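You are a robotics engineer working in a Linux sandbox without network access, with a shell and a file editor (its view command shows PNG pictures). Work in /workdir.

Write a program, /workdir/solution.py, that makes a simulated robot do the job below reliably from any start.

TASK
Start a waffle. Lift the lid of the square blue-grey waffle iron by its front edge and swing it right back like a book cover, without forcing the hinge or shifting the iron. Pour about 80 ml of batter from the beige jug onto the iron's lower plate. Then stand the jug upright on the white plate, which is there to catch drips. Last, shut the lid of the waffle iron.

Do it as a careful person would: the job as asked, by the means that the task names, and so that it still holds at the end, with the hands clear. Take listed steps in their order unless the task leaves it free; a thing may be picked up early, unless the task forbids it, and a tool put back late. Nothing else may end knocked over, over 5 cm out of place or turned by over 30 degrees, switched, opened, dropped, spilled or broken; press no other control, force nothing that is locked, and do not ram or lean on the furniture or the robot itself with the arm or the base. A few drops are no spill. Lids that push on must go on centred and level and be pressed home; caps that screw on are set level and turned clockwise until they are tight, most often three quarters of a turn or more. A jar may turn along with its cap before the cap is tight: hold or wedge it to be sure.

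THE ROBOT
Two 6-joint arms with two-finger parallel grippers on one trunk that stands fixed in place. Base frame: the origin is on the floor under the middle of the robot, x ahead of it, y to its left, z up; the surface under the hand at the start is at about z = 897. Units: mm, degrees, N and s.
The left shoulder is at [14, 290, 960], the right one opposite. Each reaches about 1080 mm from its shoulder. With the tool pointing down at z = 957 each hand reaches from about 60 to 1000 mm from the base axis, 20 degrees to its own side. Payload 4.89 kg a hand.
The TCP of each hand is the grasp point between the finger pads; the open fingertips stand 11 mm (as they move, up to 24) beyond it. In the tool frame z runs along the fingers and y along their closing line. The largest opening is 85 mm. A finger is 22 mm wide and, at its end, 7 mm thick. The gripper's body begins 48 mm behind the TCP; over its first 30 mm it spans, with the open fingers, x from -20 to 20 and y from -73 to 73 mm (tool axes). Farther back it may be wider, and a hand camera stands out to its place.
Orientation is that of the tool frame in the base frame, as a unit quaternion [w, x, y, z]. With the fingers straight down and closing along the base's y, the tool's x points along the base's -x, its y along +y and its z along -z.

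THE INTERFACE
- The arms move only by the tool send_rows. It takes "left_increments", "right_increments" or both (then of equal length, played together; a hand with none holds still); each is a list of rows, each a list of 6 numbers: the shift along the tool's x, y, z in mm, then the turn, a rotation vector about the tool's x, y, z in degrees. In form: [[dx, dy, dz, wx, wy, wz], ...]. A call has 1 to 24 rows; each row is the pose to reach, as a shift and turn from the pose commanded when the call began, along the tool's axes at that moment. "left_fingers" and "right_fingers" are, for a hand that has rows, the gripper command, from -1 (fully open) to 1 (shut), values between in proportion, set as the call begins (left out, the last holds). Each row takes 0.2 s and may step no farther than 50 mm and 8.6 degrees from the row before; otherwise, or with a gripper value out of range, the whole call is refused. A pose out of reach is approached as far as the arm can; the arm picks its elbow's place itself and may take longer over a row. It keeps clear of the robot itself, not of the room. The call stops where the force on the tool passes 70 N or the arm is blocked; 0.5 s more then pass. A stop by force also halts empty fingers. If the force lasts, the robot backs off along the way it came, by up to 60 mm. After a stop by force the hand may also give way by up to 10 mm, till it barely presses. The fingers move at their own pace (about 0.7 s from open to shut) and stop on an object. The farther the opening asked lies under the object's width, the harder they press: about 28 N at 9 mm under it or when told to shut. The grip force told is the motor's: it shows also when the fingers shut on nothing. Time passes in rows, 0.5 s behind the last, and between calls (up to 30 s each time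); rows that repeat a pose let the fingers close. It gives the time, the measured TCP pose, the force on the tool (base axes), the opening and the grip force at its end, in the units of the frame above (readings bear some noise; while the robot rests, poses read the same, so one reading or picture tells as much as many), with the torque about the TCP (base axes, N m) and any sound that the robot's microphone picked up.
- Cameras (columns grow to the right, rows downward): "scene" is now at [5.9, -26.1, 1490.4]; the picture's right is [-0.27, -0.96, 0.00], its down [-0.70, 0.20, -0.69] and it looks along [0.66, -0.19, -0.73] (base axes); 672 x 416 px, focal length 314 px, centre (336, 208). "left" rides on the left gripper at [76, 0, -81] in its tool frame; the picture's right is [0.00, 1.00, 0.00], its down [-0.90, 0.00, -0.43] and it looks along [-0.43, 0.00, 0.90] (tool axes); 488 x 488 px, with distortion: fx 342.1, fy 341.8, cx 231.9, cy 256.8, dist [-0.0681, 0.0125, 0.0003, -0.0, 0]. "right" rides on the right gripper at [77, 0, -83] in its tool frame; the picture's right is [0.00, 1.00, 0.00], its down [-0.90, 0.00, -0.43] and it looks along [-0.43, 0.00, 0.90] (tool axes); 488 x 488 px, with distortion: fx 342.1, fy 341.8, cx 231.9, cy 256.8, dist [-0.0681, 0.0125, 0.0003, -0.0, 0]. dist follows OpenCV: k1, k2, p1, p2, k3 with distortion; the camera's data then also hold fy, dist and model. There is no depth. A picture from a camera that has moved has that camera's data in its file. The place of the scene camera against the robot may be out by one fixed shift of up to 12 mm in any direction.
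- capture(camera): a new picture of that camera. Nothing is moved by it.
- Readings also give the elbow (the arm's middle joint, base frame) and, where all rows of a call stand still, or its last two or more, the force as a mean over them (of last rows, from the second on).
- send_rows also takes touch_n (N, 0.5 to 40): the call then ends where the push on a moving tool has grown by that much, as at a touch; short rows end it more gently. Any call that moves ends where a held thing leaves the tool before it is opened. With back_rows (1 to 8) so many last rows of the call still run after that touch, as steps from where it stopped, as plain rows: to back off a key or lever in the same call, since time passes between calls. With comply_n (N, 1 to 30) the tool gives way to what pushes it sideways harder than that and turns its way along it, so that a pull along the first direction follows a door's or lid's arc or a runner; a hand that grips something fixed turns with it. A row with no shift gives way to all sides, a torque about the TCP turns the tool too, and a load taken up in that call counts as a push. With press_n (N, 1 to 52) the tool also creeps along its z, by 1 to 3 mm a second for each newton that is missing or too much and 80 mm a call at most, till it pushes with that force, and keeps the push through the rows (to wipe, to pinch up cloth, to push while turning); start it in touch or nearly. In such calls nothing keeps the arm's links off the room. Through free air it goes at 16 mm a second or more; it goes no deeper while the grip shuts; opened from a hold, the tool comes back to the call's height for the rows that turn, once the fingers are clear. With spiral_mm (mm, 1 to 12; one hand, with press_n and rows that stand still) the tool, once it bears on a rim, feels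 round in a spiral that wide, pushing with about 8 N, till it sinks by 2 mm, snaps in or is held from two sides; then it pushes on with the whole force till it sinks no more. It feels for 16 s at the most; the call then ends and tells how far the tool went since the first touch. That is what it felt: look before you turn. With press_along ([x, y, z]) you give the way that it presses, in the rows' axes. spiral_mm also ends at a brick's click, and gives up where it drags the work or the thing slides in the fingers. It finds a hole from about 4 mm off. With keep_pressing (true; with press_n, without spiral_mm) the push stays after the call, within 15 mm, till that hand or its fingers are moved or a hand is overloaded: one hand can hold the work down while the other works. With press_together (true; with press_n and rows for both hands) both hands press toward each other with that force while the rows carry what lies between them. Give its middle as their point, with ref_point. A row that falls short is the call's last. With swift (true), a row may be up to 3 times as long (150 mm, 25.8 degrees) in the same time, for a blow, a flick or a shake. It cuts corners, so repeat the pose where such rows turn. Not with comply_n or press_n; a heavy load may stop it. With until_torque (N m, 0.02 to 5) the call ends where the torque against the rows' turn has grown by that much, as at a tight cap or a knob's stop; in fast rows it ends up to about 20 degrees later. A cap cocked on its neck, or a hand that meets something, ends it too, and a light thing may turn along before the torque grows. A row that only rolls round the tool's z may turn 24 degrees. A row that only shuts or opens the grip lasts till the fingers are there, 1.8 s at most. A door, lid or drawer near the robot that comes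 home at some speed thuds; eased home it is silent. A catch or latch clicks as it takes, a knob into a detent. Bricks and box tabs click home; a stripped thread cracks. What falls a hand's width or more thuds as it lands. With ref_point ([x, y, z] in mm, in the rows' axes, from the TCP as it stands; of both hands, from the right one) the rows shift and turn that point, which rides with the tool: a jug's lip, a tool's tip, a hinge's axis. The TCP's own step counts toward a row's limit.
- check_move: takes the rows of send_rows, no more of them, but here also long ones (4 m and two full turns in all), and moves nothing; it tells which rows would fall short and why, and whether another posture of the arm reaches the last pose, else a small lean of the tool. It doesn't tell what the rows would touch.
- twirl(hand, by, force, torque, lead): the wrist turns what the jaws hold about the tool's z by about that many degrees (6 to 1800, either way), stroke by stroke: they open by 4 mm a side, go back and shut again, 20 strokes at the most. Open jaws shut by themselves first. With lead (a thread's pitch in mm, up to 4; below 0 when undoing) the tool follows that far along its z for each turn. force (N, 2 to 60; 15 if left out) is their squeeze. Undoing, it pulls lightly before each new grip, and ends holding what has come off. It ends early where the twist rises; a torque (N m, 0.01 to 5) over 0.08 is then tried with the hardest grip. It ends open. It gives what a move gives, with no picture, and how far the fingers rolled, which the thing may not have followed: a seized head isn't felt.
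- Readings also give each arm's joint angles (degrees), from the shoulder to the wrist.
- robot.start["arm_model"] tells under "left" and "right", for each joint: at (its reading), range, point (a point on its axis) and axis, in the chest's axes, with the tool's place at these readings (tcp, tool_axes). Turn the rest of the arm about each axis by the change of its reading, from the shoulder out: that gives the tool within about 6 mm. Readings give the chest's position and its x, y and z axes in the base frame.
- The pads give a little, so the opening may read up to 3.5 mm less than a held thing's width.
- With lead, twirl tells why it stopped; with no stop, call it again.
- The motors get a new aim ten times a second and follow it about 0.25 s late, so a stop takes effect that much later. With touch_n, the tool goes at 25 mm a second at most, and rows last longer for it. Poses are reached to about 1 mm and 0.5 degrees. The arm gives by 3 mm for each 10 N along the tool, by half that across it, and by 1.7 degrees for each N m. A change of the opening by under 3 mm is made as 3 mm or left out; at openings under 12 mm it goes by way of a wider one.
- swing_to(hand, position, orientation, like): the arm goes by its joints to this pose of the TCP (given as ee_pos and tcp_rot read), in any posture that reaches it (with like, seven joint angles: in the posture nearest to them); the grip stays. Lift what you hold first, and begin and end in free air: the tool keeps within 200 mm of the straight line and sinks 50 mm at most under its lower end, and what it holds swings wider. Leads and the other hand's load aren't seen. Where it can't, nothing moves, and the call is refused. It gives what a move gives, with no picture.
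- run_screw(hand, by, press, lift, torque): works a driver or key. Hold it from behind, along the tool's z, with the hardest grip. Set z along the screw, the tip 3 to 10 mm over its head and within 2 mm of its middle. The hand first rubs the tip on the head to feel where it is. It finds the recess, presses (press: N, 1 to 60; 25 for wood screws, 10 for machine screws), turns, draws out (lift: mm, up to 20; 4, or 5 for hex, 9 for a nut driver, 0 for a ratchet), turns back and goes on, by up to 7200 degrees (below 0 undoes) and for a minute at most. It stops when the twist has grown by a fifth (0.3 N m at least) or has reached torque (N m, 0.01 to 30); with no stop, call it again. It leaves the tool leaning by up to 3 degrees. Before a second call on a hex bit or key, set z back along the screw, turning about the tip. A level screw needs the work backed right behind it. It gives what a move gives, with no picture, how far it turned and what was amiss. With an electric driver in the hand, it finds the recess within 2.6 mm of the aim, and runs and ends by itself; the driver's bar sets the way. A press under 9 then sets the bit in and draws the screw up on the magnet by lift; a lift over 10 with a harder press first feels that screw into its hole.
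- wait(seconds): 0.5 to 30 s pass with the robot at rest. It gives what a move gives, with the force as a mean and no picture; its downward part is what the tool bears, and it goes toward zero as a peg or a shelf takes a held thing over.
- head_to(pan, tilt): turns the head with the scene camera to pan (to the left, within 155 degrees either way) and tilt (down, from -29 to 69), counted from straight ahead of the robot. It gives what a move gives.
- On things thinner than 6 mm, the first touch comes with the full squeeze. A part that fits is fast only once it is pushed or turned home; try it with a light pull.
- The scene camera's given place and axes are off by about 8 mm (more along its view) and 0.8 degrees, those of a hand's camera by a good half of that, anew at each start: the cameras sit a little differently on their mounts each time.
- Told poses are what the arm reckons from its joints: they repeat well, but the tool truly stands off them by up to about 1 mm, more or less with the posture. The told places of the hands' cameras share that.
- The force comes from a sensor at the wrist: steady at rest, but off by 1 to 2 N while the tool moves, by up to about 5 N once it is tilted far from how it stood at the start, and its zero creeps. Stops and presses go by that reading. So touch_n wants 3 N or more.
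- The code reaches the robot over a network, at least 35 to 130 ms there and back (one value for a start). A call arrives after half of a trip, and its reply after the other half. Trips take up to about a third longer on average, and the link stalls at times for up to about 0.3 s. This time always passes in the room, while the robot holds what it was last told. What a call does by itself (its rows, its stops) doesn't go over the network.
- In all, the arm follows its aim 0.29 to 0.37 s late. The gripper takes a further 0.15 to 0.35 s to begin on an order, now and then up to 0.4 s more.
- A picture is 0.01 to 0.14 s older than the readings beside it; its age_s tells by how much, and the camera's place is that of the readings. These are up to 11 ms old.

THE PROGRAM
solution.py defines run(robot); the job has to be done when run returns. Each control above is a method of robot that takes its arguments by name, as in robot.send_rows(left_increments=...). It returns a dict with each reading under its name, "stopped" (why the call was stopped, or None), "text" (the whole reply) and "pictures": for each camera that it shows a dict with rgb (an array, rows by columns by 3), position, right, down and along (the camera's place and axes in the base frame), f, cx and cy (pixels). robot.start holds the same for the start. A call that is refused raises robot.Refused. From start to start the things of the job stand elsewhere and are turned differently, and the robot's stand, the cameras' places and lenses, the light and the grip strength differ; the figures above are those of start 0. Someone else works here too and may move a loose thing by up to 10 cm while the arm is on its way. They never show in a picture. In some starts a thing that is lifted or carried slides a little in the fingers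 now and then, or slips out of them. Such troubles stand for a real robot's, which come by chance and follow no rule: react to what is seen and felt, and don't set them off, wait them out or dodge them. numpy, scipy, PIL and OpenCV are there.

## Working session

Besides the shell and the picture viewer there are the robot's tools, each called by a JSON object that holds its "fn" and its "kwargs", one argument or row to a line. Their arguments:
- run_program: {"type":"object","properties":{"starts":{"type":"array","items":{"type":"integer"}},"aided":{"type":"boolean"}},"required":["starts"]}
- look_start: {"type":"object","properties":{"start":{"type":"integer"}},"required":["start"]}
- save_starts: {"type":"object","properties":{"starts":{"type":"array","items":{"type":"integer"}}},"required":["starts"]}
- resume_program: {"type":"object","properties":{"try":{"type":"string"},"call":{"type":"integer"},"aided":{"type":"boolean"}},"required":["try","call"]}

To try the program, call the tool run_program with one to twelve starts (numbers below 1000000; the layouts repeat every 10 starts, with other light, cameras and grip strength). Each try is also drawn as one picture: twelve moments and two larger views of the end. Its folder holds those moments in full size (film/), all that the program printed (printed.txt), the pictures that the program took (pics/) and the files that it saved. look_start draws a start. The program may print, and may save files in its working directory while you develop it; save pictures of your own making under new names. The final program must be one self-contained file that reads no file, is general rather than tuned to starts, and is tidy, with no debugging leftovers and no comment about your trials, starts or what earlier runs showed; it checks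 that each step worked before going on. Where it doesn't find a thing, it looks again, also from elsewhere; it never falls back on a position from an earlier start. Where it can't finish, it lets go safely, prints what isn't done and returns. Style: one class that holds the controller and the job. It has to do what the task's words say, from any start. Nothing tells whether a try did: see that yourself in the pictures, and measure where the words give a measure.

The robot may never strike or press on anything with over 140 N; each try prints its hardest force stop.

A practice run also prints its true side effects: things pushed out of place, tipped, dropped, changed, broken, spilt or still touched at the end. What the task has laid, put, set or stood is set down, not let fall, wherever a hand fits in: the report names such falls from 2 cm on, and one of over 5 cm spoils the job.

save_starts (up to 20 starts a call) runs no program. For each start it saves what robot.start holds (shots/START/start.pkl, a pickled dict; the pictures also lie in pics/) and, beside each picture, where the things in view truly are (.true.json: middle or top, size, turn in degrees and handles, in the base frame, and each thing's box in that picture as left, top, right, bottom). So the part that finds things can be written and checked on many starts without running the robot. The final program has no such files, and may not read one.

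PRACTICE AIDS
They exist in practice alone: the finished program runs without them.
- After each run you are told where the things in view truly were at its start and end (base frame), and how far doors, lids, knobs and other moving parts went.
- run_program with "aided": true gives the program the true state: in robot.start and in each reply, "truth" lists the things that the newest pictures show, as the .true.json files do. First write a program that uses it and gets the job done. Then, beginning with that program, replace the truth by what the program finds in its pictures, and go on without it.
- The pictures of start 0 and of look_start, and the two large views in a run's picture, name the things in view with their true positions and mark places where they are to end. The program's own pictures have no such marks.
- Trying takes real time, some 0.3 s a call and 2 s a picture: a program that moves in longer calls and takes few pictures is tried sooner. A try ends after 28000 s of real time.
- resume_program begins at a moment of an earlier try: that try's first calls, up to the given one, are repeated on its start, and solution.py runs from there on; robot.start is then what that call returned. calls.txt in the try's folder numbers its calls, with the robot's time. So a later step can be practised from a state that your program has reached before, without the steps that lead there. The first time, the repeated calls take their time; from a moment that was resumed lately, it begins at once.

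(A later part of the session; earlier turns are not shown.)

{"fn": "run_program", "kwargs": {
  "starts": [112,113,114,115,116,117,118,119,120,121,126,129],
  "aided": true
}}

```text
start 112: the program ran to its end; ended at 374 s after 162 calls; force stops 0; side effects: none; picture: runs/022_start112/film.png
truly, at the start (base frame, mm): waffle iron lid middle [766.0, 0.0, 979.0], turned to -0.0 degrees (shut 0.0, open 100.0); batter jug middle [546.0, -130.0, 957.0], turned -61.0 degrees; waffle iron middle [761.0, 0.0, 929.0], turned -90.0 degrees; side plate middle [518.0, 93.0, 908.0], turned -84.0 degrees
truly, at the end (base frame, mm): waffle iron lid middle [766.0, 0.0, 979.0], turned to -0.0 degrees (shut 0.0, open 100.0); batter jug middle [505.0, 109.0, 965.0], turned -53.0 degrees; waffle iron middle [761.0, 0.0, 929.0], turned -90.0 degrees; side plate middle [518.0, 93.0, 908.0], turned -84.0 degrees; slice of bread middle [529.0, 690.0, 916.0]; soda bottle cap middle [710.0, -735.0, 1110.0], turned 90.0 degrees; gas button middle [760.0, -610.0, 1289.0], slid to -0.0 (shut 0.0, open 5.0); bread board middle [530.0, 758.0, 903.0], turned -90.0 degrees; soda maker head middle [766.0, -610.0, 1262.0], slid to 0.5 (shut 0.0, open 110.0)
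truly, parts that move: waffle iron lid turns from 0 (shut) to 100 (open) degrees: -0 at the start, -0 to 98.1 on the way, -0 at the end; gas button slides from 0 (shut) to 5 (open) mm: -0 at the start, -0 to -0 on the way, -0 at the end; soda maker head slides from 0 (shut) to 110 (open) mm: 0.5 at the start, 0.5 to 0.5 on the way, 0.5 at the end; citrus press ram slides from 0 (shut) to 70 (open) mm: -0 at the start, -0 to -0 on the way, -0 at the end; sandwich press switch turns from -7 (shut) to 7 (open) degrees: -7 at the start, -7 to -7 on the way, -7 at the end; sandwich press lid turns from 0 (shut) to 100 (open) degrees: -0 at the start, -0 to -0 on the way, -0 at the end; citrus press lever turns from 0 (shut) to 90 (open) degrees: -0 at the start, -0 to -0 on the way, -0 at the end; waffle iron switch turns from -25 (shut) to 25 (open) degrees: -25 at the start, -25 to -25 on the way, -25 at the end

   jug plan 35 right (90, 'azimuth', 30)
121 confirm jug 0.53 0 err [-2.4  0.7  0.4] yaw 2.2 tilt 0.0 true 0
130    width 12.8
146 see grip 0.66 7.81 err [ 0.9 -0.3  1.4] yaw -1.0 tilt 0.1 true 2 | grip [-0.3 -7.  -0. ] [ 0.  -0.   2.9] w 12.8
146 level 0.76 41.35 err [-0.8  0.4 -0.7] yaw 1.9 tilt 1.2 true 2 | grip [-0.2 -3.7  1.1] [ 0.  -1.3 -0. ] w 12.8
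150 see grip 0.69 9.06 err [ 1.  -0.1  1.4] yaw -2.1 tilt 0.1 true 2 | grip [-0.  -7.9 -0. ] [0. 0. 4.] w 12.8
150 level 0.77 41.23 err [-0.1  0.9 -0.5] yaw -1.0 tilt 1.3 true 2 | grip [ 0.2 -6.7  0.8] [ 0.  -1.4  2.9] w 12.8
162 inspect iron 0.76 97.98 err [-0.3  0.1 -0.7] yaw -0.0 lid true 97.4
173    width 11.6
   onset 57.43 tilt 61.43 true 61 width 11.6
211 see grip 0.73 3.74 err [-0.6  0.5 -1.1] yaw -1.9 tilt 0.2 true 2 | grip [ 1.8 -3.1 -0. ] [0.  0.  1.9] w 11.6
211 level 0.75 33.87 err [ 1.3  0.1 -0.8] yaw -4.0 tilt 1.4 true 2 | grip [ 1.6 -5.7  0.5] [-0.7  1.1  4. ] w 11.6
215 see grip 0.69 3.2 err [-0.5  0.6 -1.1] yaw -1.3 tilt 0.2 true 2 | grip [ 1.9 -2.8 -0. ] [0.  0.  1.3] w 11.6
215 level 0.75 34.34 err [ 0.9 -0.1 -0.9] yaw -1.9 tilt 1.5 true 2 | grip [ 1.6 -3.6  0.7] [-0.7  1.2  1.8] w 11.6
   poured 46 of 233; excess 0.49
   onset 60.95 tilt 64.32 true 64 width 11.6
263 see grip 0.61 -2.27 err [-0.7  0.5 -1.2] yaw -0.9 tilt 0.2 true 2 | grip [2.  1.9 0. ] [ 0.   0.  -1.2] w 11.6
263 level 0.78 28.53 err [ 1.3  0.4 -0.9] yaw -3.3 tilt 1.5 true 2 | grip [ 1.7 -1.   0.6] [-0.8  1.1  1.3] w 11.6
267 see grip 0.57 -2.62 err [-1.   0.6 -1.2] yaw -0.6 tilt 0.2 true 2 | grip [2.3 2.2 0. ] [ 0.   0.  -1.4] w 11.6
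267 level 0.76 29.34 err [ 0.5 -0.  -0.9] yaw -0.8 tilt 1.7 true 2 | grip [1.9 1.7 0.7] [-0.8  1.3 -1.2] w 11.6
   poured 79 of 233; excess 0.67
Poured 79 ml.
273 done: pour the batter
280 inspect plate 0.83 0 err [-0.7  0.4]
   landed stopped in row 18 (r [-0.   0.2 -0.6] 11.6
312 inspect jug 0.63 0.47 err [-0.2  0.2  0. ] yaw -0.7 tilt 0.0 true 0
314 inspect plate 0.92 0 err [-0.  -0.1]
314 done: stand the jug on the plate
   lid plan ('left', (60, 0, -1, -15))
319 confirm iron 0.86 98.35 err [-1.2  1.3  0.2] yaw -0.0 lid true 97.7
367 confirm iron 0.54 0.07 err [ 0.2 -0.4  0.3] yaw -0.1 lid true -0.0
   lid force 10.1 [(98, 0, 0, -1), (93, -10, 0, 3), (87, -5, 0, 2), (81, 1, -1, 2), (75, 1, 3, 2), (69, 3, 1, 2), (63, 0, 0, 1), (58, 0, 1, 1), (52, 1, 0, 1), (46, 0, 1, 0), (40, -1, 2, 0), (34, 3, 1, 0), (28, 1, 1, 0), (23, 0, 1, 0), (17, 0, 0, 0), (11, -1, 1, 0)]
367 done: shut the lid

start 113: the program ran to its end; ended at 448 s after 182 calls; force stops 0; side effects: none; picture: runs/022_start113/film.png
truly, at the start (base frame, mm): waffle iron lid middle [716.0, 50.0, 979.0], turned to -0.0 degrees (shut 0.0, open 100.0); batter jug middle [462.0, -125.0, 957.0], turned -102.0 degrees; waffle iron middle [711.0, 50.0, 929.0], turned -90.0 degrees; side plate middle [490.0, 150.0, 908.0], turned 90.0 degrees; citrus press ram middle [720.0, -280.0, 1161.0], slid to -0.0 (shut 0.0, open 70.0)
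truly, at the end (base frame, mm): waffle iron lid middle [716.0, 50.0, 979.0], turned to -0.0 degrees (shut 0.0, open 100.0); batter jug middle [485.0, 176.0, 965.0], turned -89.0 degrees; waffle iron middle [711.0, 50.0, 929.0], turned -90.0 degrees; side plate middle [490.0, 150.0, 908.0], turned 90.0 degrees; soda bottle cap middle [660.0, -685.0, 1110.0], turned 90.0 degrees; gas button middle [710.0, -560.0, 1289.0], slid to -0.0 (shut 0.0, open 5.0); soda maker head middle [716.0, -560.0, 1262.0], slid to 0.5 (shut 0.0, open 110.0); sandwich middle [477.0, 419.0, 931.0], turned -90.0 degrees; soda bottle middle [660.0, -685.0, 1006.0], turned 90.0 degrees; sandwich board middle [480.0, 419.0, 903.0], turned -90.0 degrees
truly, parts that move: waffle iron lid turns from 0 (shut) to 100 (open) degrees: -0 at the start, -0 to 98.5 on the way, -0 at the end; citrus press ram slides from 0 (shut) to 70 (open) mm: -0 at the start, -0 to -0 on the way, -0 at the end; gas button slides from 0 (shut) to 5 (open) mm: -0 at the start, -0 to -0 on the way, -0 at the end; soda maker head slides from 0 (shut) to 110 (open) mm: 0.5 at the start, 0.5 to 0.5 on the way, 0.5 at the end; sandwich press switch turns from -7 (shut) to 7 (open) degrees: -7 at the start, -7 to -7 on the way, -7 at the end; citrus press lever turns from 0 (shut) to 90 (open) degrees: -0 at the start, -0 to -0 on the way, -0 at the end; waffle iron switch turns from -25 (shut) to 25 (open) degrees: -25 at the start, -25 to -25 on the way, -25 at the end; sandwich press lid turns from 0 (shut) to 100 (open) degrees: -0 at the start, -0 to -0 on the way, -0 at the end
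28 left (90, 'azimuth', -27)
167 confirm jug 0.61 0 err [ 1.3 -0.  -0. ] yaw -0.9 tilt 0.0 true 0
176    width 12.5
195 see grip 0.69 -0.41 err [-0.2 -0.7  0.4] yaw 2.2 tilt 0.3 true 1 | grip [-0.9 -0.2 -0. ] [ 0.   0.  -2.3] w 12.5
195 level 0.73 41.9 err [ 1.3 -0.4  0.4] yaw -0.1 tilt 0.8 true 1 | grip [-0.5 -2.9 -0.7] [-0.2 -0.9  0. ] w 12.5
199 see grip 0.7 -0.34 err [-0.1 -0.8  0.4] yaw 2.3 tilt 0.3 true 1 | grip [-0.9 -0.3  0. ] [ 0.  -0.  -2.4] w 12.5
199 level 0.75 41.83 err [ 0.6 -0.2  0.1] yaw 2.2 tilt 0.7 true 1 | grip [-0.7 -0.5 -0.3] [-0.3 -0.9 -2.3] w 12.5
212 inspect iron 0.76 98.73 err [-0.1 -0.3  0.1] yaw 0.2 lid true 97.7
   onset 57.16 tilt 61.14 true 61 width 12.5
265 see grip 0.65 -1.3 err [ 0.5 -1.7  0.2] yaw 2.8 tilt 0.4 true 0 | grip [-1.7  0.5 -0. ] [-0.   0.  -2.9] w 12.5
265 level 0.73 35.32 err [ 1.3 -1.3  0.3] yaw 2.3 tilt 0.3 true 0 | grip [-1.6 -0.2 -0.2] [-0.6 -0.3 -2.4] w 12.5
269 see grip 0.65 -1.37 err [ 0.6 -1.5  0.2] yaw 2.9 tilt 0.4 true 0 | grip [-1.6  0.6  0. ] [ 0. -0. -3.] w 12.5
269 level 0.72 35.05 err [ 1.2 -1.1  0.2] yaw 2.8 tilt 0.2 true 0 | grip [-1.5  0.3 -0.3] [-0.5 -0.4 -2.9] w 12.5
   poured 43 of 236; excess 0.74
293    width 11.9
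   onset 60.4 tilt 64.13 true 65 width 11.9
322 see grip 0.61 -0.83 err [ 0.8 -0.9 -0.1] yaw 1.4 tilt 0.4 true 0 | grip [-1.3  0.2  0. ] [-0.   0.  -2.4] w 11.9
322 level 0.76 27.8 err [ 1.2 -0.7  0.4] yaw 2.0 tilt 0.6 true 0 | grip [-1.3  0.6 -0.6] [-0.5 -0.1 -3. ] w 11.9
326 see grip 0.63 -0.81 err [ 0.6 -0.9 -0.1] yaw 1.2 tilt 0.4 true 0 | grip [-1.4  0.2  0. ] [ 0.  -0.  -2.2] w 11.9
326 level 0.75 28.74 err [ 1.1 -0.9  0.4] yaw 1.4 tilt 0.7 true 0 | grip [-1.4  0.3 -0.5] [-0.5  0.  -2.4] w 11.9
   poured 87 of 236; excess 0.12
Poured 87 ml.
334 done: pour the batter
343 inspect plate 0.84 0 err [-0.6 -0.3]
   landed stopped in row 17 (l [ 0.3  0.4 -0.3] 11.9
373 inspect jug 0.68 0.5 err [ 0.1 -0.4  0. ] yaw -0.4 tilt 0.0 true 0
376 inspect plate 0.9 0 err [ 1.1 -1.7]
376 done: stand the jug on the plate
   lid plan ('right', (48, 0, -1, -15))
389 confirm iron 0.83 98.33 err [ 0.3 -2.   0.3] yaw 0.2 lid true 98.2
440 confirm iron 0.52 0.08 err [ 1.1 -0.7 -1.3] yaw 0.2 lid true -0.0
   lid force 9.1 [(98, 0, 0, -1), (92, -9, 0, 3), (87, -9, 0, 2), (81, 0, 0, 3), (75, 2, 0, 3), (69, 2, 0, 2), (63, 0, -1, 1), (57, -1, 0, 1), (52, -1, -1, 1), (46, -2, 1, 1), (40, -2, 0, 0), (34, -1, -1, 1), (28, -2, 3, 0), (22, -2, -1, 0), (17, 0, 2, 0), (11, 0, -1, -1)]
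440 done: shut the lid

start 114: the program ran to its end; ended at 459 s after 204 calls; force stops 0; side effects: none; picture: runs/022_start114/film.png
truly, at the start (base frame, mm): waffle iron lid middle [716.0, 100.0, 979.0], turned to -0.0 degrees (shut 0.0, open 100.0); batter jug middle [503.0, -185.0, 957.0], turned 122.0 degrees; waffle iron middle [711.0, 100.0, 929.0], turned -90.0 degrees; side plate middle [455.0, 222.0, 908.0], turned 87.0 degrees; citrus press ram middle [720.0, -230.0, 1161.0], slid to -0.0 (shut 0.0, open 70.0); sandwich middle [477.0, 469.0, 931.0], turned -90.0 degrees; sandwich press switch middle [609.0, 360.0, 925.0], turned to -7.0 degrees (shut -7.0, open 7.0)
truly, at the end (base frame, mm): waffle iron lid middle [716.0, 100.0, 979.0], turned to -0.0 degrees (shut 0.0, open 100.0); batter jug middle [476.0, 218.0, 965.0], turned 161.0 degrees; waffle iron middle [711.0, 100.0, 929.0], turned -90.0 degrees; side plate middle [455.0, 222.0, 908.0], turned 87.0 degrees; soda bottle cap middle [660.0, -635.0, 1110.0], turned 90.0 degrees; sandwich middle [477.0, 469.0, 931.0], turned -90.0 degrees; gas button middle [710.0, -510.0, 1289.0], slid to -0.0 (shut 0.0, open 5.0); soda maker head middle [716.0, -510.0, 1262.0], slid to 0.5 (shut 0.0, open 110.0); sandwich board middle [480.0, 469.0, 903.0], turned -90.0 degrees; soda bottle middle [660.0, -635.0, 1006.0], turned 90.0 degrees
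truly, parts that move: waffle iron lid turns from 0 (shut) to 100 (open) degrees: -0 at the start, -0 to 98.6 on the way, -0 at the end; citrus press ram slides from 0 (shut) to 70 (open) mm: -0 at the start, -0 to -0 on the way, -0 at the end; sandwich press switch turns from -7 (shut) to 7 (open) degrees: -7 at the start, -7 to -7 on the way, -7 at the end; gas button slides from 0 (shut) to 5 (open) mm: -0 at the start, -0 to -0 on the way, -0 at the end; soda maker head slides from 0 (shut) to 110 (open) mm: 0.5 at the start, 0.5 to 0.5 on the way, 0.5 at the end; sandwich press lid turns from 0 (shut) to 100 (open) degrees: -0 at the start, -0 to -0 on the way, -0 at the end; waffle iron switch turns from -25 (shut) to 25 (open) degrees: -25 at the start, -25 to -25 on the way, -25 at the end; citrus press lever turns from 0 (shut) to 90 (open) degrees: -0 at the start, -0 to -0 on the way, -0 at the end
90, 'azimuth', 22)
211 confirm jug 0.61 0 err [1.  0.5 0.6] yaw 1.0 tilt 0.0 true 0
220    width 12.0
235 see grip 0.58 -0.55 err [-0.6  1.2  0.1] yaw -0.3 tilt 0.2 true 0 | grip [-0.6 -0.2  0. ] [-0.  -0.   1.4] w 12.0
235 level 0.73 45.04 err [-0.1  1.9 -1.7] yaw 1.1 tilt 0.5 true 0 | grip [-0.7  1.5  2.1] [0.3 0.4 0. ] w 12.0
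238 see grip 0.51 -0.46 err [-0.5  1.3  0.1] yaw -0.4 tilt 0.2 true 0 | grip [-0.7 -0.   0. ] [-0.   0.   1.5] w 12.0
238 level 0.72 45.06 err [-0.4  1.9 -1.2] yaw -0.3 tilt 0.5 true 0 | grip [-0.8  0.2  1.7] [0.3 0.5 1.4] w 12.0
246 inspect iron 0.78 97.9 err [ 1.7 -0.7  0.8] yaw 0.2 lid true 98.0
   onset 55.68 tilt 59.54 true 59 width 12.0
297 see grip 0.56 -0.53 err [-0.8  0.2 -0.5] yaw -0.5 tilt 0.1 true 0 | grip [-0.5 -0.1 -0. ] [-0.  -0.   1.5] w 12.0
297 level 0.73 37.11 err [-0.9  0.8 -1.6] yaw -0.5 tilt 0.5 true 0 | grip [-0.7 -0.1  1.5] [0.2 0.6 1.5] w 12.0
301 see grip 0.57 -0.11 err [-0.5  0.3 -0.5] yaw -0.4 tilt 0.1 true 0 | grip [-0.5  0.3 -0. ] [-0.  -0.   1.4] w 12.0
301 level 0.75 37.99 err [-0.6  1.  -1.6] yaw -0.5 tilt 0.5 true 0 | grip [-0.7  0.3  1.5] [0.3 0.6 1.5] w 12.0
   poured 49 of 257; excess 0.31
   onset 59.23 tilt 62.18 true 62 width 12.0
331    width 11.6
334    width 12.0
338    width 11.6
348 see grip 0.58 -8.07 err [-0.3 -0.2 -1.1] yaw -1.4 tilt 0.4 true 1 | grip [ 1.1 -6.5  0. ] [-0.   0.   5.3] w 11.6
348 level 0.78 32.61 err [ 0.9  2.1 -1.3] yaw 2.5 tilt 1.5 true 1 | grip [ 0.4 -2.   1.2] [0.7 1.4 1.4] w 11.6
352 see grip 0.53 -4.4 err [ 0.5  0.2 -1. ] yaw 1.3 tilt 0.4 true 1 | grip [ 0.9 -3.6  0. ] [-0.  -0.   2.6] w 11.6
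352 level 0.74 33.07 err [-0.4  1.3 -1.3] yaw -1.4 tilt 1.5 true 1 | grip [ 0.7 -6.4  1.3] [0.7 1.3 5.3] w 11.6
   poured 79 of 257; excess 0.59
Poured 79 ml.
356 done: pour the batter
366 inspect plate 0.86 0 err [1.3 0.7]
   landed stopped in row 17 (r [ 0.4  0.6 -0.4] 11.6
399 inspect jug 0.57 0.44 err [0.4 0.1 0. ] yaw 0.1 tilt 0.0 true 0
400 inspect plate 0.91 0 err [1.2 0.3]
400 done: stand the jug on the plate
   lid plan ('left', (60, 0, -1, 0))
406 confirm iron 0.81 99.15 err [-2.6  0.8 -0.3] yaw 0.2 lid true 98.4
454 confirm iron 0.57 0.0 err [-1.1  1.4 -0. ] yaw 0.0 lid true -0.0
   lid force 11.1 [(99, 0, 0, 0), (93, -11, -1, 3), (87, -9, 0, 3), (81, -1, 2, 2), (76, 1, 3, 2), (70, 2, 1, 2), (64, -1, 3, 1), (58, 0, 0, 1), (52, -1, 3, 1), (46, 0, 0, 0), (40, 0, 3, 0), (34, 0, 0, 0), (29, 0, 3, 0), (23, 0, 1, 0), (17, 3, 1, 0), (11, 0, 3, 0)]
454 done: shut the lid

start 115: the program ran to its end; ended at 374 s after 167 calls; force stops 0; side effects: none; picture: runs/022_start115/film.png
truly, at the start (base frame, mm): waffle iron lid middle [716.0, 100.0, 979.0], turned to -0.0 degrees (shut 0.0, open 100.0); batter jug middle [495.0, -238.0, 957.0], turned 101.0 degrees; waffle iron middle [711.0, 100.0, 929.0], turned -90.0 degrees; side plate middle [456.0, 169.0, 908.0], turned -180.0 degrees; citrus press ram middle [720.0, -230.0, 1161.0], slid to -0.0 (shut 0.0, open 70.0)
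truly, at the end (base frame, mm): waffle iron lid middle [716.0, 100.0, 979.0], turned to -0.0 degrees (shut 0.0, open 100.0); batter jug middle [467.0, 153.0, 965.0], turned 117.0 degrees; waffle iron middle [711.0, 100.0, 929.0], turned -90.0 degrees; side plate middle [456.0, 169.0, 908.0], turned -180.0 degrees; soda bottle cap middle [660.0, -635.0, 1110.0], turned 90.0 degrees; sandwich middle [477.0, 469.0, 931.0], turned -90.0 degrees; gas button middle [710.0, -510.0, 1289.0], slid to -0.0 (shut 0.0, open 5.0); soda maker head middle [716.0, -510.0, 1262.0], slid to 0.5 (shut 0.0, open 110.0); sandwich board middle [480.0, 469.0, 903.0], turned -90.0 degrees; soda bottle middle [660.0, -635.0, 1006.0], turned 90.0 degrees
truly, parts that move: waffle iron lid turns from 0 (shut) to 100 (open) degrees: -0 at the start, -0 to 98.1 on the way, -0 at the end; citrus press ram slides from 0 (shut) to 70 (open) mm: -0 at the start, -0 to -0 on the way, -0 at the end; gas button slides from 0 (shut) to 5 (open) mm: -0 at the start, -0 to -0 on the way, -0 at the end; soda maker head slides from 0 (shut) to 110 (open) mm: 0.5 at the start, 0.5 to 0.5 on the way, 0.5 at the end; waffle iron switch turns from -25 (shut) to 25 (open) degrees: -25 at the start, -25 to -25 on the way, -25 at the end; sandwich press switch turns from -7 (shut) to 7 (open) degrees: -7 at the start, -7 to -7 on the way, -7 at the end; sandwich press lid turns from 0 (shut) to 100 (open) degrees: -0 at the start, -0 to -0 on the way, -0 at the end; citrus press lever turns from 0 (shut) to 90 (open) degrees: -0 at the start, -0 to -0 on the way, -0 at the end
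firm jug 0.58 0 err [ 0.5 -0.1 -0.2] yaw 2.6 tilt 0.0 true 0
132    width 12.4
149 see grip 0.66 6.37 err [ 0.8  0.4 -0. ] yaw 1.4 tilt 0.1 true 0 | grip [-0.   3.6  0. ] [ 1.1  0.  -9.4] w 12.4
149 level 0.74 39.2 err [ 1.2  0.  -0.2] yaw 1.9 tilt 0.4 true 0 | grip [ 0.2  4.2 -0.1] [ 1.4 -0.5 -9.9] w 12.4
153 see grip 0.66 6.56 err [0.9 0.4 0.1] yaw 1.4 tilt 0.1 true 0 | grip [0.2 3.7 0. ] [ 1.1  0.  -9.5] w 12.4
153 level 0.72 39.7 err [ 1.1 -0.1 -0.4] yaw 1.4 tilt 0.5 true 0 | grip [0.3 3.7 0.1] [ 1.4 -0.5 -9.4] w 12.4
161 inspect iron 0.78 97.82 err [ 1.  -0.6  1. ] yaw 0.2 lid true 97.6
   onset 58.31 tilt 62.38 true 62 width 12.4
196    width 11.6
209 see grip 0.62 2.49 err [ 0.6 -0.6 -1.5] yaw 0.1 tilt 0.5 true 1 | grip [1.4 0.2 0. ] [ 1.1  0.  -6.7] w 11.6
209 level 0.72 33.74 err [ 1.8  0.6 -0.8] yaw 2.9 tilt 1.0 true 1 | grip [1.2 3.3 0.1] [ 1.4  1.  -9.5] w 11.6
213 see grip 0.64 1.88 err [ 0.4 -0.6 -1.5] yaw -0.3 tilt 0.5 true 1 | grip [ 1.4 -0.2  0. ] [ 1.1  0.  -6.3] w 11.6
213 level 0.76 33.47 err [ 0.7  0.4 -0.7] yaw 0.1 tilt 0.9 true 1 | grip [ 1.1  0.3 -0.1] [ 1.3  1.  -6.7] w 11.6
   poured 37 of 221; excess 1.18
227    width 11.1
   onset 61.2 tilt 65.7 true 65 width 11.1
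246    width 13.2
259    width 13.5
259 see grip 0.55 -11.78 err [-2.  -0.9 -1.5] yaw -1.7 tilt 0.2 true 2 | grip [  2.1 -11.    0. ] [1.1 0.1 2.7] w 13.5
259 level 0.78 26.53 err [ 3.   0.2 -0.2] yaw 7.3 tilt 2.0 true 2 | grip [ 0.9 -0.6 -0.7] [ 2.8  0.9 -6.3] w 13.5
263 see grip 0.54 -11.08 err [-1.9 -1.2 -1.5] yaw -1.1 tilt 0.2 true 2 | grip [  2.3 -10.5   0. ] [1.1 0.1 2.1] w 13.5
263 level 0.75 27.66 err [-0.3 -0.1 -0.5] yaw -1.8 tilt 2.2 true 2 | grip [  2.  -10.6  -0.5] [2.9 1.2 2.7] w 13.5
267 see grip 0.56 -11.38 err [-2.  -0.9 -1.5] yaw -0.5 tilt 0.2 true 2 | grip [  2.1 -10.7   0. ] [1.1 0.1 2.5] w 13.5
267 level 0.77 27.67 err [ 0.   0.1 -0.4] yaw -0.2 tilt 2.2 true 2 | grip [ 1.7 -9.8 -0.5] [2.9 1.1 2.2] w 13.5
   poured 75 of 221; excess 1.35
Poured 75 ml.
271 done: pour the batter
274    width 14.3
281 inspect plate 0.82 0 err [ 0.6 -0.3]
   landed stopped in row 17 (r [ 0.5  0.4 -0.1] 14.0
313 inspect jug 0.71 0.6 err [ 0.6 -0.4  0. ] yaw -0.7 tilt 0.0 true 0
315 inspect plate 0.9 0 err [ 1.1 -0.6]
315 done: stand the jug on the plate
   lid plan ('left', (48, 25, 1, -15))
320 confirm iron 0.63 97.93 err [-0.4 -0.3  0.4] yaw 0.2 lid true 97.9
368 confirm iron 0.56 0.15 err [ 0.2 -0.2 -0.2] yaw -0.1 lid true -0.0
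   lid force 6.4 
368 done: shut the lid

start 116: the program ran to its end; ended at 387 s after 167 calls; force stops 0; side effects: none; picture: runs/022_start116/film.png
truly, at the start (base frame, mm): waffle iron lid middle [716.0, 100.0, 979.0], turned to -0.0 degrees (shut 0.0, open 100.0); batter jug middle [519.0, -97.0, 957.0], turned 14.0 degrees; waffle iron middle [711.0, 100.0, 929.0], turned -90.0 degrees; side plate middle [458.0, 221.0, 908.0], turned 98.0 degrees; citrus press ram middle [720.0, -230.0, 1161.0], slid to -0.0 (shut 0.0, open 70.0)
truly, at the end (base frame, mm): waffle iron lid middle [716.0, 100.0, 979.0], turned to -0.0 degrees (shut 0.0, open 100.0); batter jug middle [455.0, 203.0, 965.0], turned 76.0 degrees; waffle iron middle [711.0, 100.0, 929.0], turned -90.0 degrees; side plate middle [458.0, 221.0, 908.0], turned 98.0 degrees; soda bottle cap middle [660.0, -635.0, 1110.0], turned 90.0 degrees; sandwich middle [477.0, 469.0, 931.0], turned -90.0 degrees; gas button middle [710.0, -510.0, 1289.0], slid to -0.0 (shut 0.0, open 5.0); soda maker head middle [716.0, -510.0, 1262.0], slid to 0.5 (shut 0.0, open 110.0); sandwich board middle [480.0, 469.0, 903.0], turned -90.0 degrees; soda bottle middle [660.0, -635.0, 1006.0], turned 90.0 degrees
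truly, parts that move: waffle iron lid turns from 0 (shut) to 100 (open) degrees: -0 at the start, -0 to 98.1 on the way, -0 at the end; citrus press ram slides from 0 (shut) to 70 (open) mm: -0 at the start, -0 to -0 on the way, -0 at the end; soda maker head slides from 0 (shut) to 110 (open) mm: 0.5 at the start, 0.5 to 0.5 on the way, 0.5 at the end; gas button slides from 0 (shut) to 5 (open) mm: -0 at the start, -0 to -0 on the way, -0 at the end; sandwich press switch turns from -7 (shut) to 7 (open) degrees: -7 at the start, -7 to -7 on the way, -7 at the end; sandwich press lid turns from 0 (shut) to 100 (open) degrees: -0 at the start, -0 to -0 on the way, -0 at the end; citrus press lever turns from 0 (shut) to 90 (open) degrees: -0 at the start, -0 to -0 on the way, -0 at the end; waffle iron switch turns from -25 (shut) to 25 (open) degrees: -25 at the start, -25 to -25 on the way, -25 at the end
.0 true 0
   jug plan 35 left (-90, 'azimuth', -76)
117 confirm jug 0.53 0 err [-1.1 -0.5  0.5] yaw -1.4 tilt 0.0 true 0
125    width 12.5
142    width 12.7
142 see grip 0.55 3.18 err [ 0.3 -0.4  0.9] yaw -0.5 tilt 0.3 true 1 | grip [ 0.2  3.  -0. ] [-0.  -0.  -0.7] w 12.7
142 level 0.75 41.97 err [-0.5 -1.2 -0. ] yaw -1.3 tilt 1.4 true 1 | grip [0.5 2.3 0.2] [ 0.5 -1.  -0. ] w 12.7
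146 see grip 0.52 3.01 err [ 0.3 -0.5  0.9] yaw -0.8 tilt 0.3 true 1 | grip [ 0.1  2.9 -0. ] [ 0.   0.  -0.5] w 12.7
146 level 0.76 41.79 err [-0.3 -1.6  0. ] yaw -0.5 tilt 1.4 true 1 | grip [0.5 3.3 0.1] [ 0.5 -1.1 -0.7] w 12.7
160 inspect iron 0.71 97.22 err [ 2.9 -3.7  0.7] yaw -0.4 lid true 97.5
177    width 12.5
   onset 57.16 tilt 61.13 true 61 width 12.5
212 see grip 0.53 2.86 err [0.3 0.2 0.7] yaw -0.5 tilt 0.2 true 1 | grip [ 0.4  2.7 -0. ] [-0.  -0.  -0.6] w 12.5
212 level 0.73 34.32 err [-0.2 -0.8 -0. ] yaw -0.6 tilt 0.9 true 1 | grip [0.6 2.7 0. ] [ 0.6 -0.9 -0.5] w 12.5
216 see grip 0.49 2.77 err [ 0.3 -0.8  0.7] yaw -0.5 tilt 0.2 true 1 | grip [ 0.4  2.6 -0. ] [ 0.  -0.  -0.6] w 12.5
216 level 0.77 34.41 err [-0.2 -1.8 -0.1] yaw -0.5 tilt 0.9 true 1 | grip [0.7 2.8 0.1] [ 0.6 -1.  -0.7] w 12.5
   poured 48 of 236; excess 0.32
   onset 60.81 tilt 63.91 true 63 width 12.5
265 see grip 0.46 6.26 err [ 0.3 -1.3 -0.3] yaw 1.7 tilt 0.2 true 1 | grip [0.6 5.3 0. ] [-0.  -0.  -3.2] w 12.5
265 level 0.78 29.02 err [-0.8 -1.4 -0.5] yaw -0.9 tilt 1.0 true 1 | grip [ 0.7  2.5 -0.4] [ 0.5 -0.9 -0.6] w 12.5
269 see grip 0.5 2.26 err [-0.6 -0.5 -0.3] yaw -1.0 tilt 0.2 true 1 | grip [0.7 2.1 0. ] [-0.   0.  -0.4] w 12.5
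269 level 0.77 30.05 err [-0.5 -2.2 -0.4] yaw 1.7 tilt 0.9 true 1 | grip [ 1.1  5.3 -0.4] [ 0.5 -0.8 -3.2] w 12.5
273 see grip 0.5 6.02 err [ 0.  -1.5  0.7] yaw 1.3 tilt 0.2 true 1 | grip [ 0.9  5.2 -0. ] [-0.  -0.  -2.8] w 12.5
273 level 0.76 30.23 err [-0.8 -1.6  0.5] yaw -1.0 tilt 0.9 true 1 | grip [ 1.   2.7 -0.3] [ 0.5 -0.7 -0.4] w 12.5
   poured 76 of 236; excess 0.86
Poured 76 ml.
280 done: pour the batter
292 inspect plate 0.64 0 err [2.2 1.7]
   landed stopped in row 17 (l [ 0.2 -0.5 -0. ] 12.5
324 inspect jug 0.53 0.33 err [ 0.1 -0.6  0. ] yaw -0.8 tilt 0.0 true 0
326 inspect plate 0.89 0 err [-0.2 -1.2]
326 done: stand the jug on the plate
   lid plan ('left', (60, 0, -1, 0))
331 confirm iron 0.8 98.02 err [1.  0.4 0.4] yaw -0.4 lid true 97.9
382 confirm iron 0.5 -0.08 err [ 0.4 -1.7  1.2] yaw -0.3 lid true -0.0
   lid force 3.8 
382 done: shut the lid

start 117: the program ran to its end; ended at 538 s after 219 calls; force stops 0; side effects: none; picture: runs/022_start117/film.png
truly, at the start (base frame, mm): waffle iron lid middle [716.0, 0.0, 979.0], turned to -0.0 degrees (shut 0.0, open 100.0); batter jug middle [456.0, -114.0, 957.0], turned -10.0 degrees; waffle iron middle [711.0, 0.0, 929.0], turned -90.0 degrees; side plate middle [490.0, 100.0, 908.0], turned 90.0 degrees; citrus press ram middle [720.0, -330.0, 1161.0], slid to -0.0 (shut 0.0, open 70.0); sandwich middle [477.0, 369.0, 931.0], turned -90.0 degrees
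truly, at the end (base frame, mm): waffle iron lid middle [716.0, 0.0, 979.0], turned to -0.0 degrees (shut 0.0, open 100.0); batter jug middle [472.0, 90.0, 965.0], turned 42.0 degrees; waffle iron middle [711.0, 0.0, 929.0], turned -90.0 degrees; side plate middle [490.0, 100.0, 908.0], turned 90.0 degrees; gas button middle [710.0, -610.0, 1289.0], slid to -0.0 (shut 0.0, open 5.0); soda bottle cap middle [660.0, -735.0, 1110.0], turned 90.0 degrees; soda maker head middle [716.0, -610.0, 1262.0], slid to 0.5 (shut 0.0, open 110.0); bread board middle [480.0, 758.0, 903.0], turned -90.0 degrees; sandwich middle [477.0, 369.0, 931.0], turned -90.0 degrees
truly, parts that move: waffle iron lid turns from 0 (shut) to 100 (open) degrees: -0 at the start, -0 to 98.2 on the way, -0 at the end; citrus press ram slides from 0 (shut) to 70 (open) mm: -0 at the start, -0 to -0 on the way, -0 at the end; gas button slides from 0 (shut) to 5 (open) mm: -0 at the start, -0 to -0 on the way, -0 at the end; soda maker head slides from 0 (shut) to 110 (open) mm: 0.5 at the start, 0.5 to 0.5 on the way, 0.5 at the end; waffle iron switch turns from -25 (shut) to 25 (open) degrees: -25 at the start, -25 to -25 on the way, -25 at the end; sandwich press switch turns from -7 (shut) to 7 (open) degrees: -7 at the start, -7 to -7 on the way, -7 at the end; citrus press lever turns from 0 (shut) to 90 (open) degrees: -0 at the start, -0 to -0 on the way, -0 at the end; tableware top drawer slides from 0 (shut) to 440 (open) mm: 0 at the start, 0 to 0 on the way, 0 at the end
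6 tilt 0.2 true 1 | grip [-0.4  1.5 -0.8] [ 0.2 -0.2 -0. ] w 12.4
300 see grip 0.54 -1.26 err [-0.1  1.8 -0.4] yaw -1.2 tilt 0.1 true 1 | grip [-0.4 -0.7  0. ] [ 0.  -0.   1.8] w 12.4
300 level 0.69 41.5 err [-0.1  1.6  0.1] yaw -1.6 tilt 0.3 true 1 | grip [-0.4 -1.1 -0.5] [ 0.3 -0.   2.2] w 12.4
311 inspect iron 0.67 98.29 err [1.1 1.3 0.6] yaw 0.1 lid true 97.5
327    width 12.1
   onset 57.53 tilt 61.47 true 61 width 12.1
352    width 12.4
360 see grip 0.59 -1.44 err [ 0.1  1.2 -1.6] yaw -1.2 tilt 0.1 true 0 | grip [-0.5 -0.9 -0. ] [-0.  -0.   1.9] w 12.4
360 level 0.59 33.66 err [ 0.2  0.9 -0.7] yaw -1.1 tilt 0.2 true 0 | grip [-0.5 -0.7 -0.9] [ 0.3 -0.   1.8] w 12.4
364 see grip 0.6 -1.47 err [-0.2  1.3 -1.6] yaw -1.0 tilt 0.1 true 0 | grip [-0.3 -1.   0. ] [-0.  -0.   1.8] w 12.4
364 level 0.64 35.41 err [ 0.1  1.1 -0.5] yaw -1.2 tilt 0.3 true 0 | grip [-0.3 -1.1 -0.9] [0.4 0.2 1.9] w 12.4
368 see grip 0.63 -1.11 err [-0.1  1.1 -1.6] yaw -0.9 tilt 0.1 true 0 | grip [-0.3 -0.6  0. ] [-0.  -0.   1.6] w 12.4
368 level 0.64 35.07 err [ 0.1  0.9 -0.9] yaw -1.0 tilt 0.3 true 0 | grip [-0.3 -0.7 -0.5] [0.3 0.1 1.8] w 12.4
   poured 40 of 233; excess 1.02
382    width 12.1
   onset 60.46 tilt 64.57 true 64 width 12.1
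415 see grip 0.59 -1.61 err [-0.3  1.3 -0.9] yaw -2.1 tilt 0.1 true 0 | grip [ 0.2 -1.1  0. ] [-0.  -0.   1.9] w 12.1
415 level 0.68 29.73 err [0.2 1.  0.1] yaw -1.8 tilt 0.5 true 0 | grip [ 0.1 -0.7 -0.8] [0.4 0.4 1.6] w 12.1
419 see grip 0.61 -1.51 err [-0.2  1.4 -0.9] yaw -2.0 tilt 0.1 true 0 | grip [ 0. -1.  0.] [-0.  -0.   1.8] w 12.1
419 level 0.63 30.03 err [0.3 1.3 0. ] yaw -2.1 tilt 0.5 true 0 | grip [-0.1 -1.  -0.7] [0.3 0.4 1.9] w 12.1
   poured 73 of 233; excess 1.43
Poured 73 ml.
425 done: pour the batter
427    width 11.6
434 inspect plate 0.64 0 err [-0.3  1.4]
   landed stopped in row 18 (l [ 0.5  0.2 -1.1] 11.6
466 inspect jug 0.64 0.48 err [-0.2  0.2  0. ] yaw -0.3 tilt 0.0 true 0
468 inspect plate 0.91 0 err [-0.2  0.4]
468 done: stand the jug on the plate
   lid plan ('right', (48, 0, -1, -15))
482 confirm iron 0.82 98.1 err [-0.3  1.   0.8] yaw 0.1 lid true 97.9
531 confirm iron 0.46 0.07 err [ 0.3  1.4 -0.2] yaw 0.2 lid true -0.0
   lid force 12.5 [(98, -1, 0, -1), (92, -12, -1, 3), (86, -9, -1, 1), (81, 1, 0, 2), (75, 4, -1, 2), (69, 2, 2, 2), (63, 2, -1, 1), (57, 0, 3, 1), (52, -2, 0, 1), (46, 0, -1, 0), (40, 0, 3, 0), (34, -1, 0, 0), (28, 1, -1, 0), (22, -1, 3, 0), (17, 1, 0, -1), (11, -1, 1, -1)]
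531 done: shut the lid

start 118: the program ran to its end; ended at 381 s after 169 calls; force stops 0; side effects: none; picture: runs/022_start118/film.png
truly, at the start (base frame, mm): waffle iron lid middle [766.0, 50.0, 979.0], turned to -0.0 degrees (shut 0.0, open 100.0); batter jug middle [509.0, -70.0, 957.0], turned -120.0 degrees; waffle iron middle [761.0, 50.0, 929.0], turned -90.0 degrees; side plate middle [540.0, 150.0, 908.0], turned 90.0 degrees
truly, at the end (base frame, mm): waffle iron lid middle [766.0, 50.0, 979.0], turned to -0.0 degrees (shut 0.0, open 100.0); batter jug middle [537.0, 173.0, 965.0], turned -91.0 degrees; waffle iron middle [761.0, 50.0, 929.0], turned -90.0 degrees; side plate middle [540.0, 150.0, 908.0], turned 90.0 degrees; soda bottle cap middle [710.0, -685.0, 1110.0], turned 90.0 degrees; sandwich middle [527.0, 419.0, 931.0], turned -90.0 degrees; gas button middle [760.0, -560.0, 1289.0], slid to -0.0 (shut 0.0, open 5.0)
truly, parts that move: waffle iron lid turns from 0 (shut) to 100 (open) degrees: -0 at the start, -0 to 98.1 on the way, -0 at the end; gas button slides from 0 (shut) to 5 (open) mm: -0 at the start, -0 to -0 on the way, -0 at the end; soda maker head slides from 0 (shut) to 110 (open) mm: 0.5 at the start, 0.5 to 0.5 on the way, 0.5 at the end; citrus press ram slides from 0 (shut) to 70 (open) mm: -0 at the start, -0 to -0 on the way, -0 at the end; citrus press lever turns from 0 (shut) to 90 (open) degrees: -0 at the start, -0 to -0 on the way, -0 at the end; sandwich press lid turns from 0 (shut) to 100 (open) degrees: -0 at the start, -0 to -0 on the way, -0 at the end; waffle iron switch turns from -25 (shut) to 25 (open) degrees: -25 at the start, -25 to -25 on the way, -25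 at the end; sandwich press switch turns from -7 (shut) to 7 (open) degrees: -7 at the start, -7 to -7 on the way, -7 at the end
0 left (90, 'azimuth', -29)
109 confirm jug 0.54 0 err [0.5 0.3 0.6] yaw -0.1 tilt 0.0 true 0
117    width 12.4
134 see grip 0.62 2.97 err [-1.   0.3  0.6] yaw 0.6 tilt 0.2 true 1 | grip [ 0.2 -2.8 -0. ] [-0.  -0.   0.6] w 12.4
134 level 0.71 40.52 err [-0.9  1.2  1.1] yaw 1.3 tilt 0.8 true 1 | grip [ 0.4 -2.1 -1.1] [ 0.1 -0.8 -0. ] w 12.4
138 see grip 0.62 3.25 err [-1.   0.2  0.5] yaw 0.4 tilt 0.2 true 1 | grip [ 0.1 -3.  -0. ] [0.  0.  0.8] w 12.4
138 level 0.74 40.62 err [-0.8  1.   1. ] yaw 0.6 tilt 0.7 true 1 | grip [ 0.3 -2.7 -1. ] [ 0.1 -0.8  0.6] w 12.4
150 inspect iron 0.71 100.73 err [-2.1  0.1  0.3] yaw 0.3 lid true 97.3
   onset 57.78 tilt 61.8 true 61 width 12.4
202 see grip 0.66 1.32 err [-0.7  0.3 -0.1] yaw 1.6 tilt 0.3 true 0 | grip [ 0.7 -1.6 -0. ] [-0. -0. -1.] w 12.4
202 level 0.69 34.24 err [0.2 0.7 0.7] yaw -0.2 tilt 0.3 true 0 | grip [ 0.9 -3.7 -1.1] [-0.3 -0.4  0.8] w 12.4
206 see grip 0.62 1.33 err [-0.7  0.4 -0. ] yaw 1.6 tilt 0.3 true 0 | grip [ 0.8 -1.6  0. ] [-0.  0. -1.] w 12.4
206 level 0.71 34.51 err [-0.5  0.7  0.8] yaw 1.6 tilt 0.3 true 0 | grip [ 0.8 -1.7 -1. ] [-0.2 -0.3 -1. ] w 12.4
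   poured 40 of 228; excess 0.99
   onset 60.81 tilt 64.97 true 64 width 12.4
242    width 12.0
247    width 12.4
257 see grip 0.67 1.37 err [-1.1  0.8 -0.5] yaw 2.1 tilt 0.4 true 0 | grip [ 0.8 -1.6 -0. ] [-0.  -0.  -0.9] w 12.4
257 level 0.76 28.6 err [-0.9  1.1  0.6] yaw 2.2 tilt 0.7 true 0 | grip [ 0.9 -1.6 -1.3] [-0.3 -0.3 -1. ] w 12.4
261 see grip 0.67 1.08 err [-1.   0.9 -0.5] yaw 2.4 tilt 0.4 true 0 | grip [ 0.9 -1.5 -0. ] [ 0.  -0.  -1.2] w 12.4
261 level 0.75 29.55 err [-0.6  1.   0.6] yaw 2.1 tilt 0.6 true 0 | grip [ 1.  -1.9 -1.1] [-0.2 -0.1 -0.9] w 12.4
   poured 73 of 228; excess 1.40
Poured 73 ml.
269 done: pour the batter
278 inspect plate 0.77 0 err [-0.4 -0.7]
   landed stopped in row 17 (l [ 0.3  0.2 -0.2] 12.0
308 inspect jug 0.73 0.69 err [-0.7  0.5  0. ] yaw 0.1 tilt 0.0 true 0
312 inspect plate 0.86 0 err [-0.4 -1.4]
312 done: stand the jug on the plate
   lid plan ('right', (48, 0, -1, -15))
325 confirm iron 0.78 97.87 err [ 0.  -1.   1.7] yaw 0.3 lid true 97.7
372 confirm iron 0.5 0.07 err [1.2 0.1 0.6] yaw 0.3 lid true -0.0
   lid force 9.2 [(98, -1, 0, -1), (92, -9, -1, 3), (86, -7, 2, 3), (80, 0, 2, 3), (75, 2, 0, 3), (69, 3, 0, 2), (63, 1, 3, 1), (57, 0, -1, 2), (51, 0, 3, 1), (46, -1, 0, 1), (40, -2, 0, 1), (34, -1, 0, 1), (28, -2, 2, 0), (22, -1, -1, 0), (17, -1, 2, -1), (11, -2, 0, -1)]
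372 done: shut the lid

start 119: the program ran to its end; ended at 331 s after 137 calls; force stops 0; side effects: batter jug tipped; spilled 199 ml or g; batter jug is still touched; something was spilt; picture: runs/022_start119/film.png
truly, at the start (base frame, mm): waffle iron lid middle [766.0, 100.0, 979.0], turned to -0.0 degrees (shut 0.0, open 100.0); batter jug middle [501.0, -47.0, 957.0], turned -130.0 degrees; waffle iron middle [761.0, 100.0, 929.0], turned -90.0 degrees; side plate middle [516.0, 246.0, 908.0], turned 5.0 degrees; citrus press ram middle [770.0, -230.0, 1161.0], slid to -0.0 (shut 0.0, open 70.0)
truly, at the end (base frame, mm): waffle iron lid middle [897.0, 100.0, 1069.0], turned to 98.2 degrees (shut 0.0, open 100.0); batter jug middle [538.0, 568.0, 1253.0], turned -44.0 degrees; waffle iron middle [761.0, 100.0, 929.0], turned -90.0 degrees; side plate middle [516.0, 246.0, 908.0], turned 5.0 degrees; sandwich middle [527.0, 469.0, 931.0], turned -90.0 degrees; sandwich press lid middle [773.0, 470.0, 990.0], turned to -0.0 degrees (shut 0.0, open 100.0); sandwich board middle [530.0, 469.0, 903.0], turned -90.0 degrees; soda bottle cap middle [710.0, -635.0, 1110.0], turned 90.0 degrees; toaster lever middle [781.0, 800.0, 1023.0], slid to -0.0 (shut 0.0, open 76.0); sandwich press middle [796.0, 470.0, 931.0], turned -90.0 degrees; toaster browning dial middle [672.0, 770.0, 935.0], turned to 100.0 degrees (shut 0.0, open 250.0)
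truly, parts that move: waffle iron lid turns from 0 (shut) to 100 (open) degrees: -0 at the start, -0 to 98.2 on the way, 98.2 at the end; citrus press ram slides from 0 (shut) to 70 (open) mm: -0 at the start, -0 to -0 on the way, -0 at the end; sandwich press switch turns from -7 (shut) to 7 (open) degrees: -7 at the start, -7 to -7 on the way, -7 at the end; sandwich press lid turns from 0 (shut) to 100 (open) degrees: -0 at the start, -0 to -0 on the way, -0 at the end; citrus press lever turns from 0 (shut) to 90 (open) degrees: -0 at the start, -0 to -0 on the way, -0 at the end; waffle iron switch turns from -25 (shut) to 25 (open) degrees: -25 at the start, -25 to -25 on the way, -25 at the end; tableware top drawer slides from 0 (shut) to 440 (open) mm: 0 at the start, 0 to 0 on the way, 0 at the end; toaster lever slides from 0 (shut) to 76 (open) mm: -0 at the start, -0 to -0 on the way, -0 at the end
18 inspect iron 0.59 -0.03 err [1.  0.1 0.1] yaw 0.3 lid true -0.0
23 inspect jug 0.6 0.35 err [-0.4  0.6  0. ] yaw 0.3 tilt 0.0 true 0
26 inspect plate 0.91 0 err [0.7 0.7]
26 done: find the iron, the jug and the plate
   lid plan ('left', (35, 0, 1, 0))
32 confirm iron 0.54 -0.04 err [-0.7  0.1  0.3] yaw 0.2 lid true -0.0
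82 confirm iron 0.81 97.58 err [-1.8 -1.1  0.5] yaw 0.2 lid true 97.2
   lid force 6.4 
82 done: open the lid
87 inspect jug 0.62 0.42 err [-0.5  0.8  0. ] yaw 0.6 tilt 0.0 true 0
   jug plan 34 left (90, 'azimuth', -39)
107 confirm jug 0.59 0 err [-1.5 -0.6  0.1] yaw -0.4 tilt 0.0 true 0
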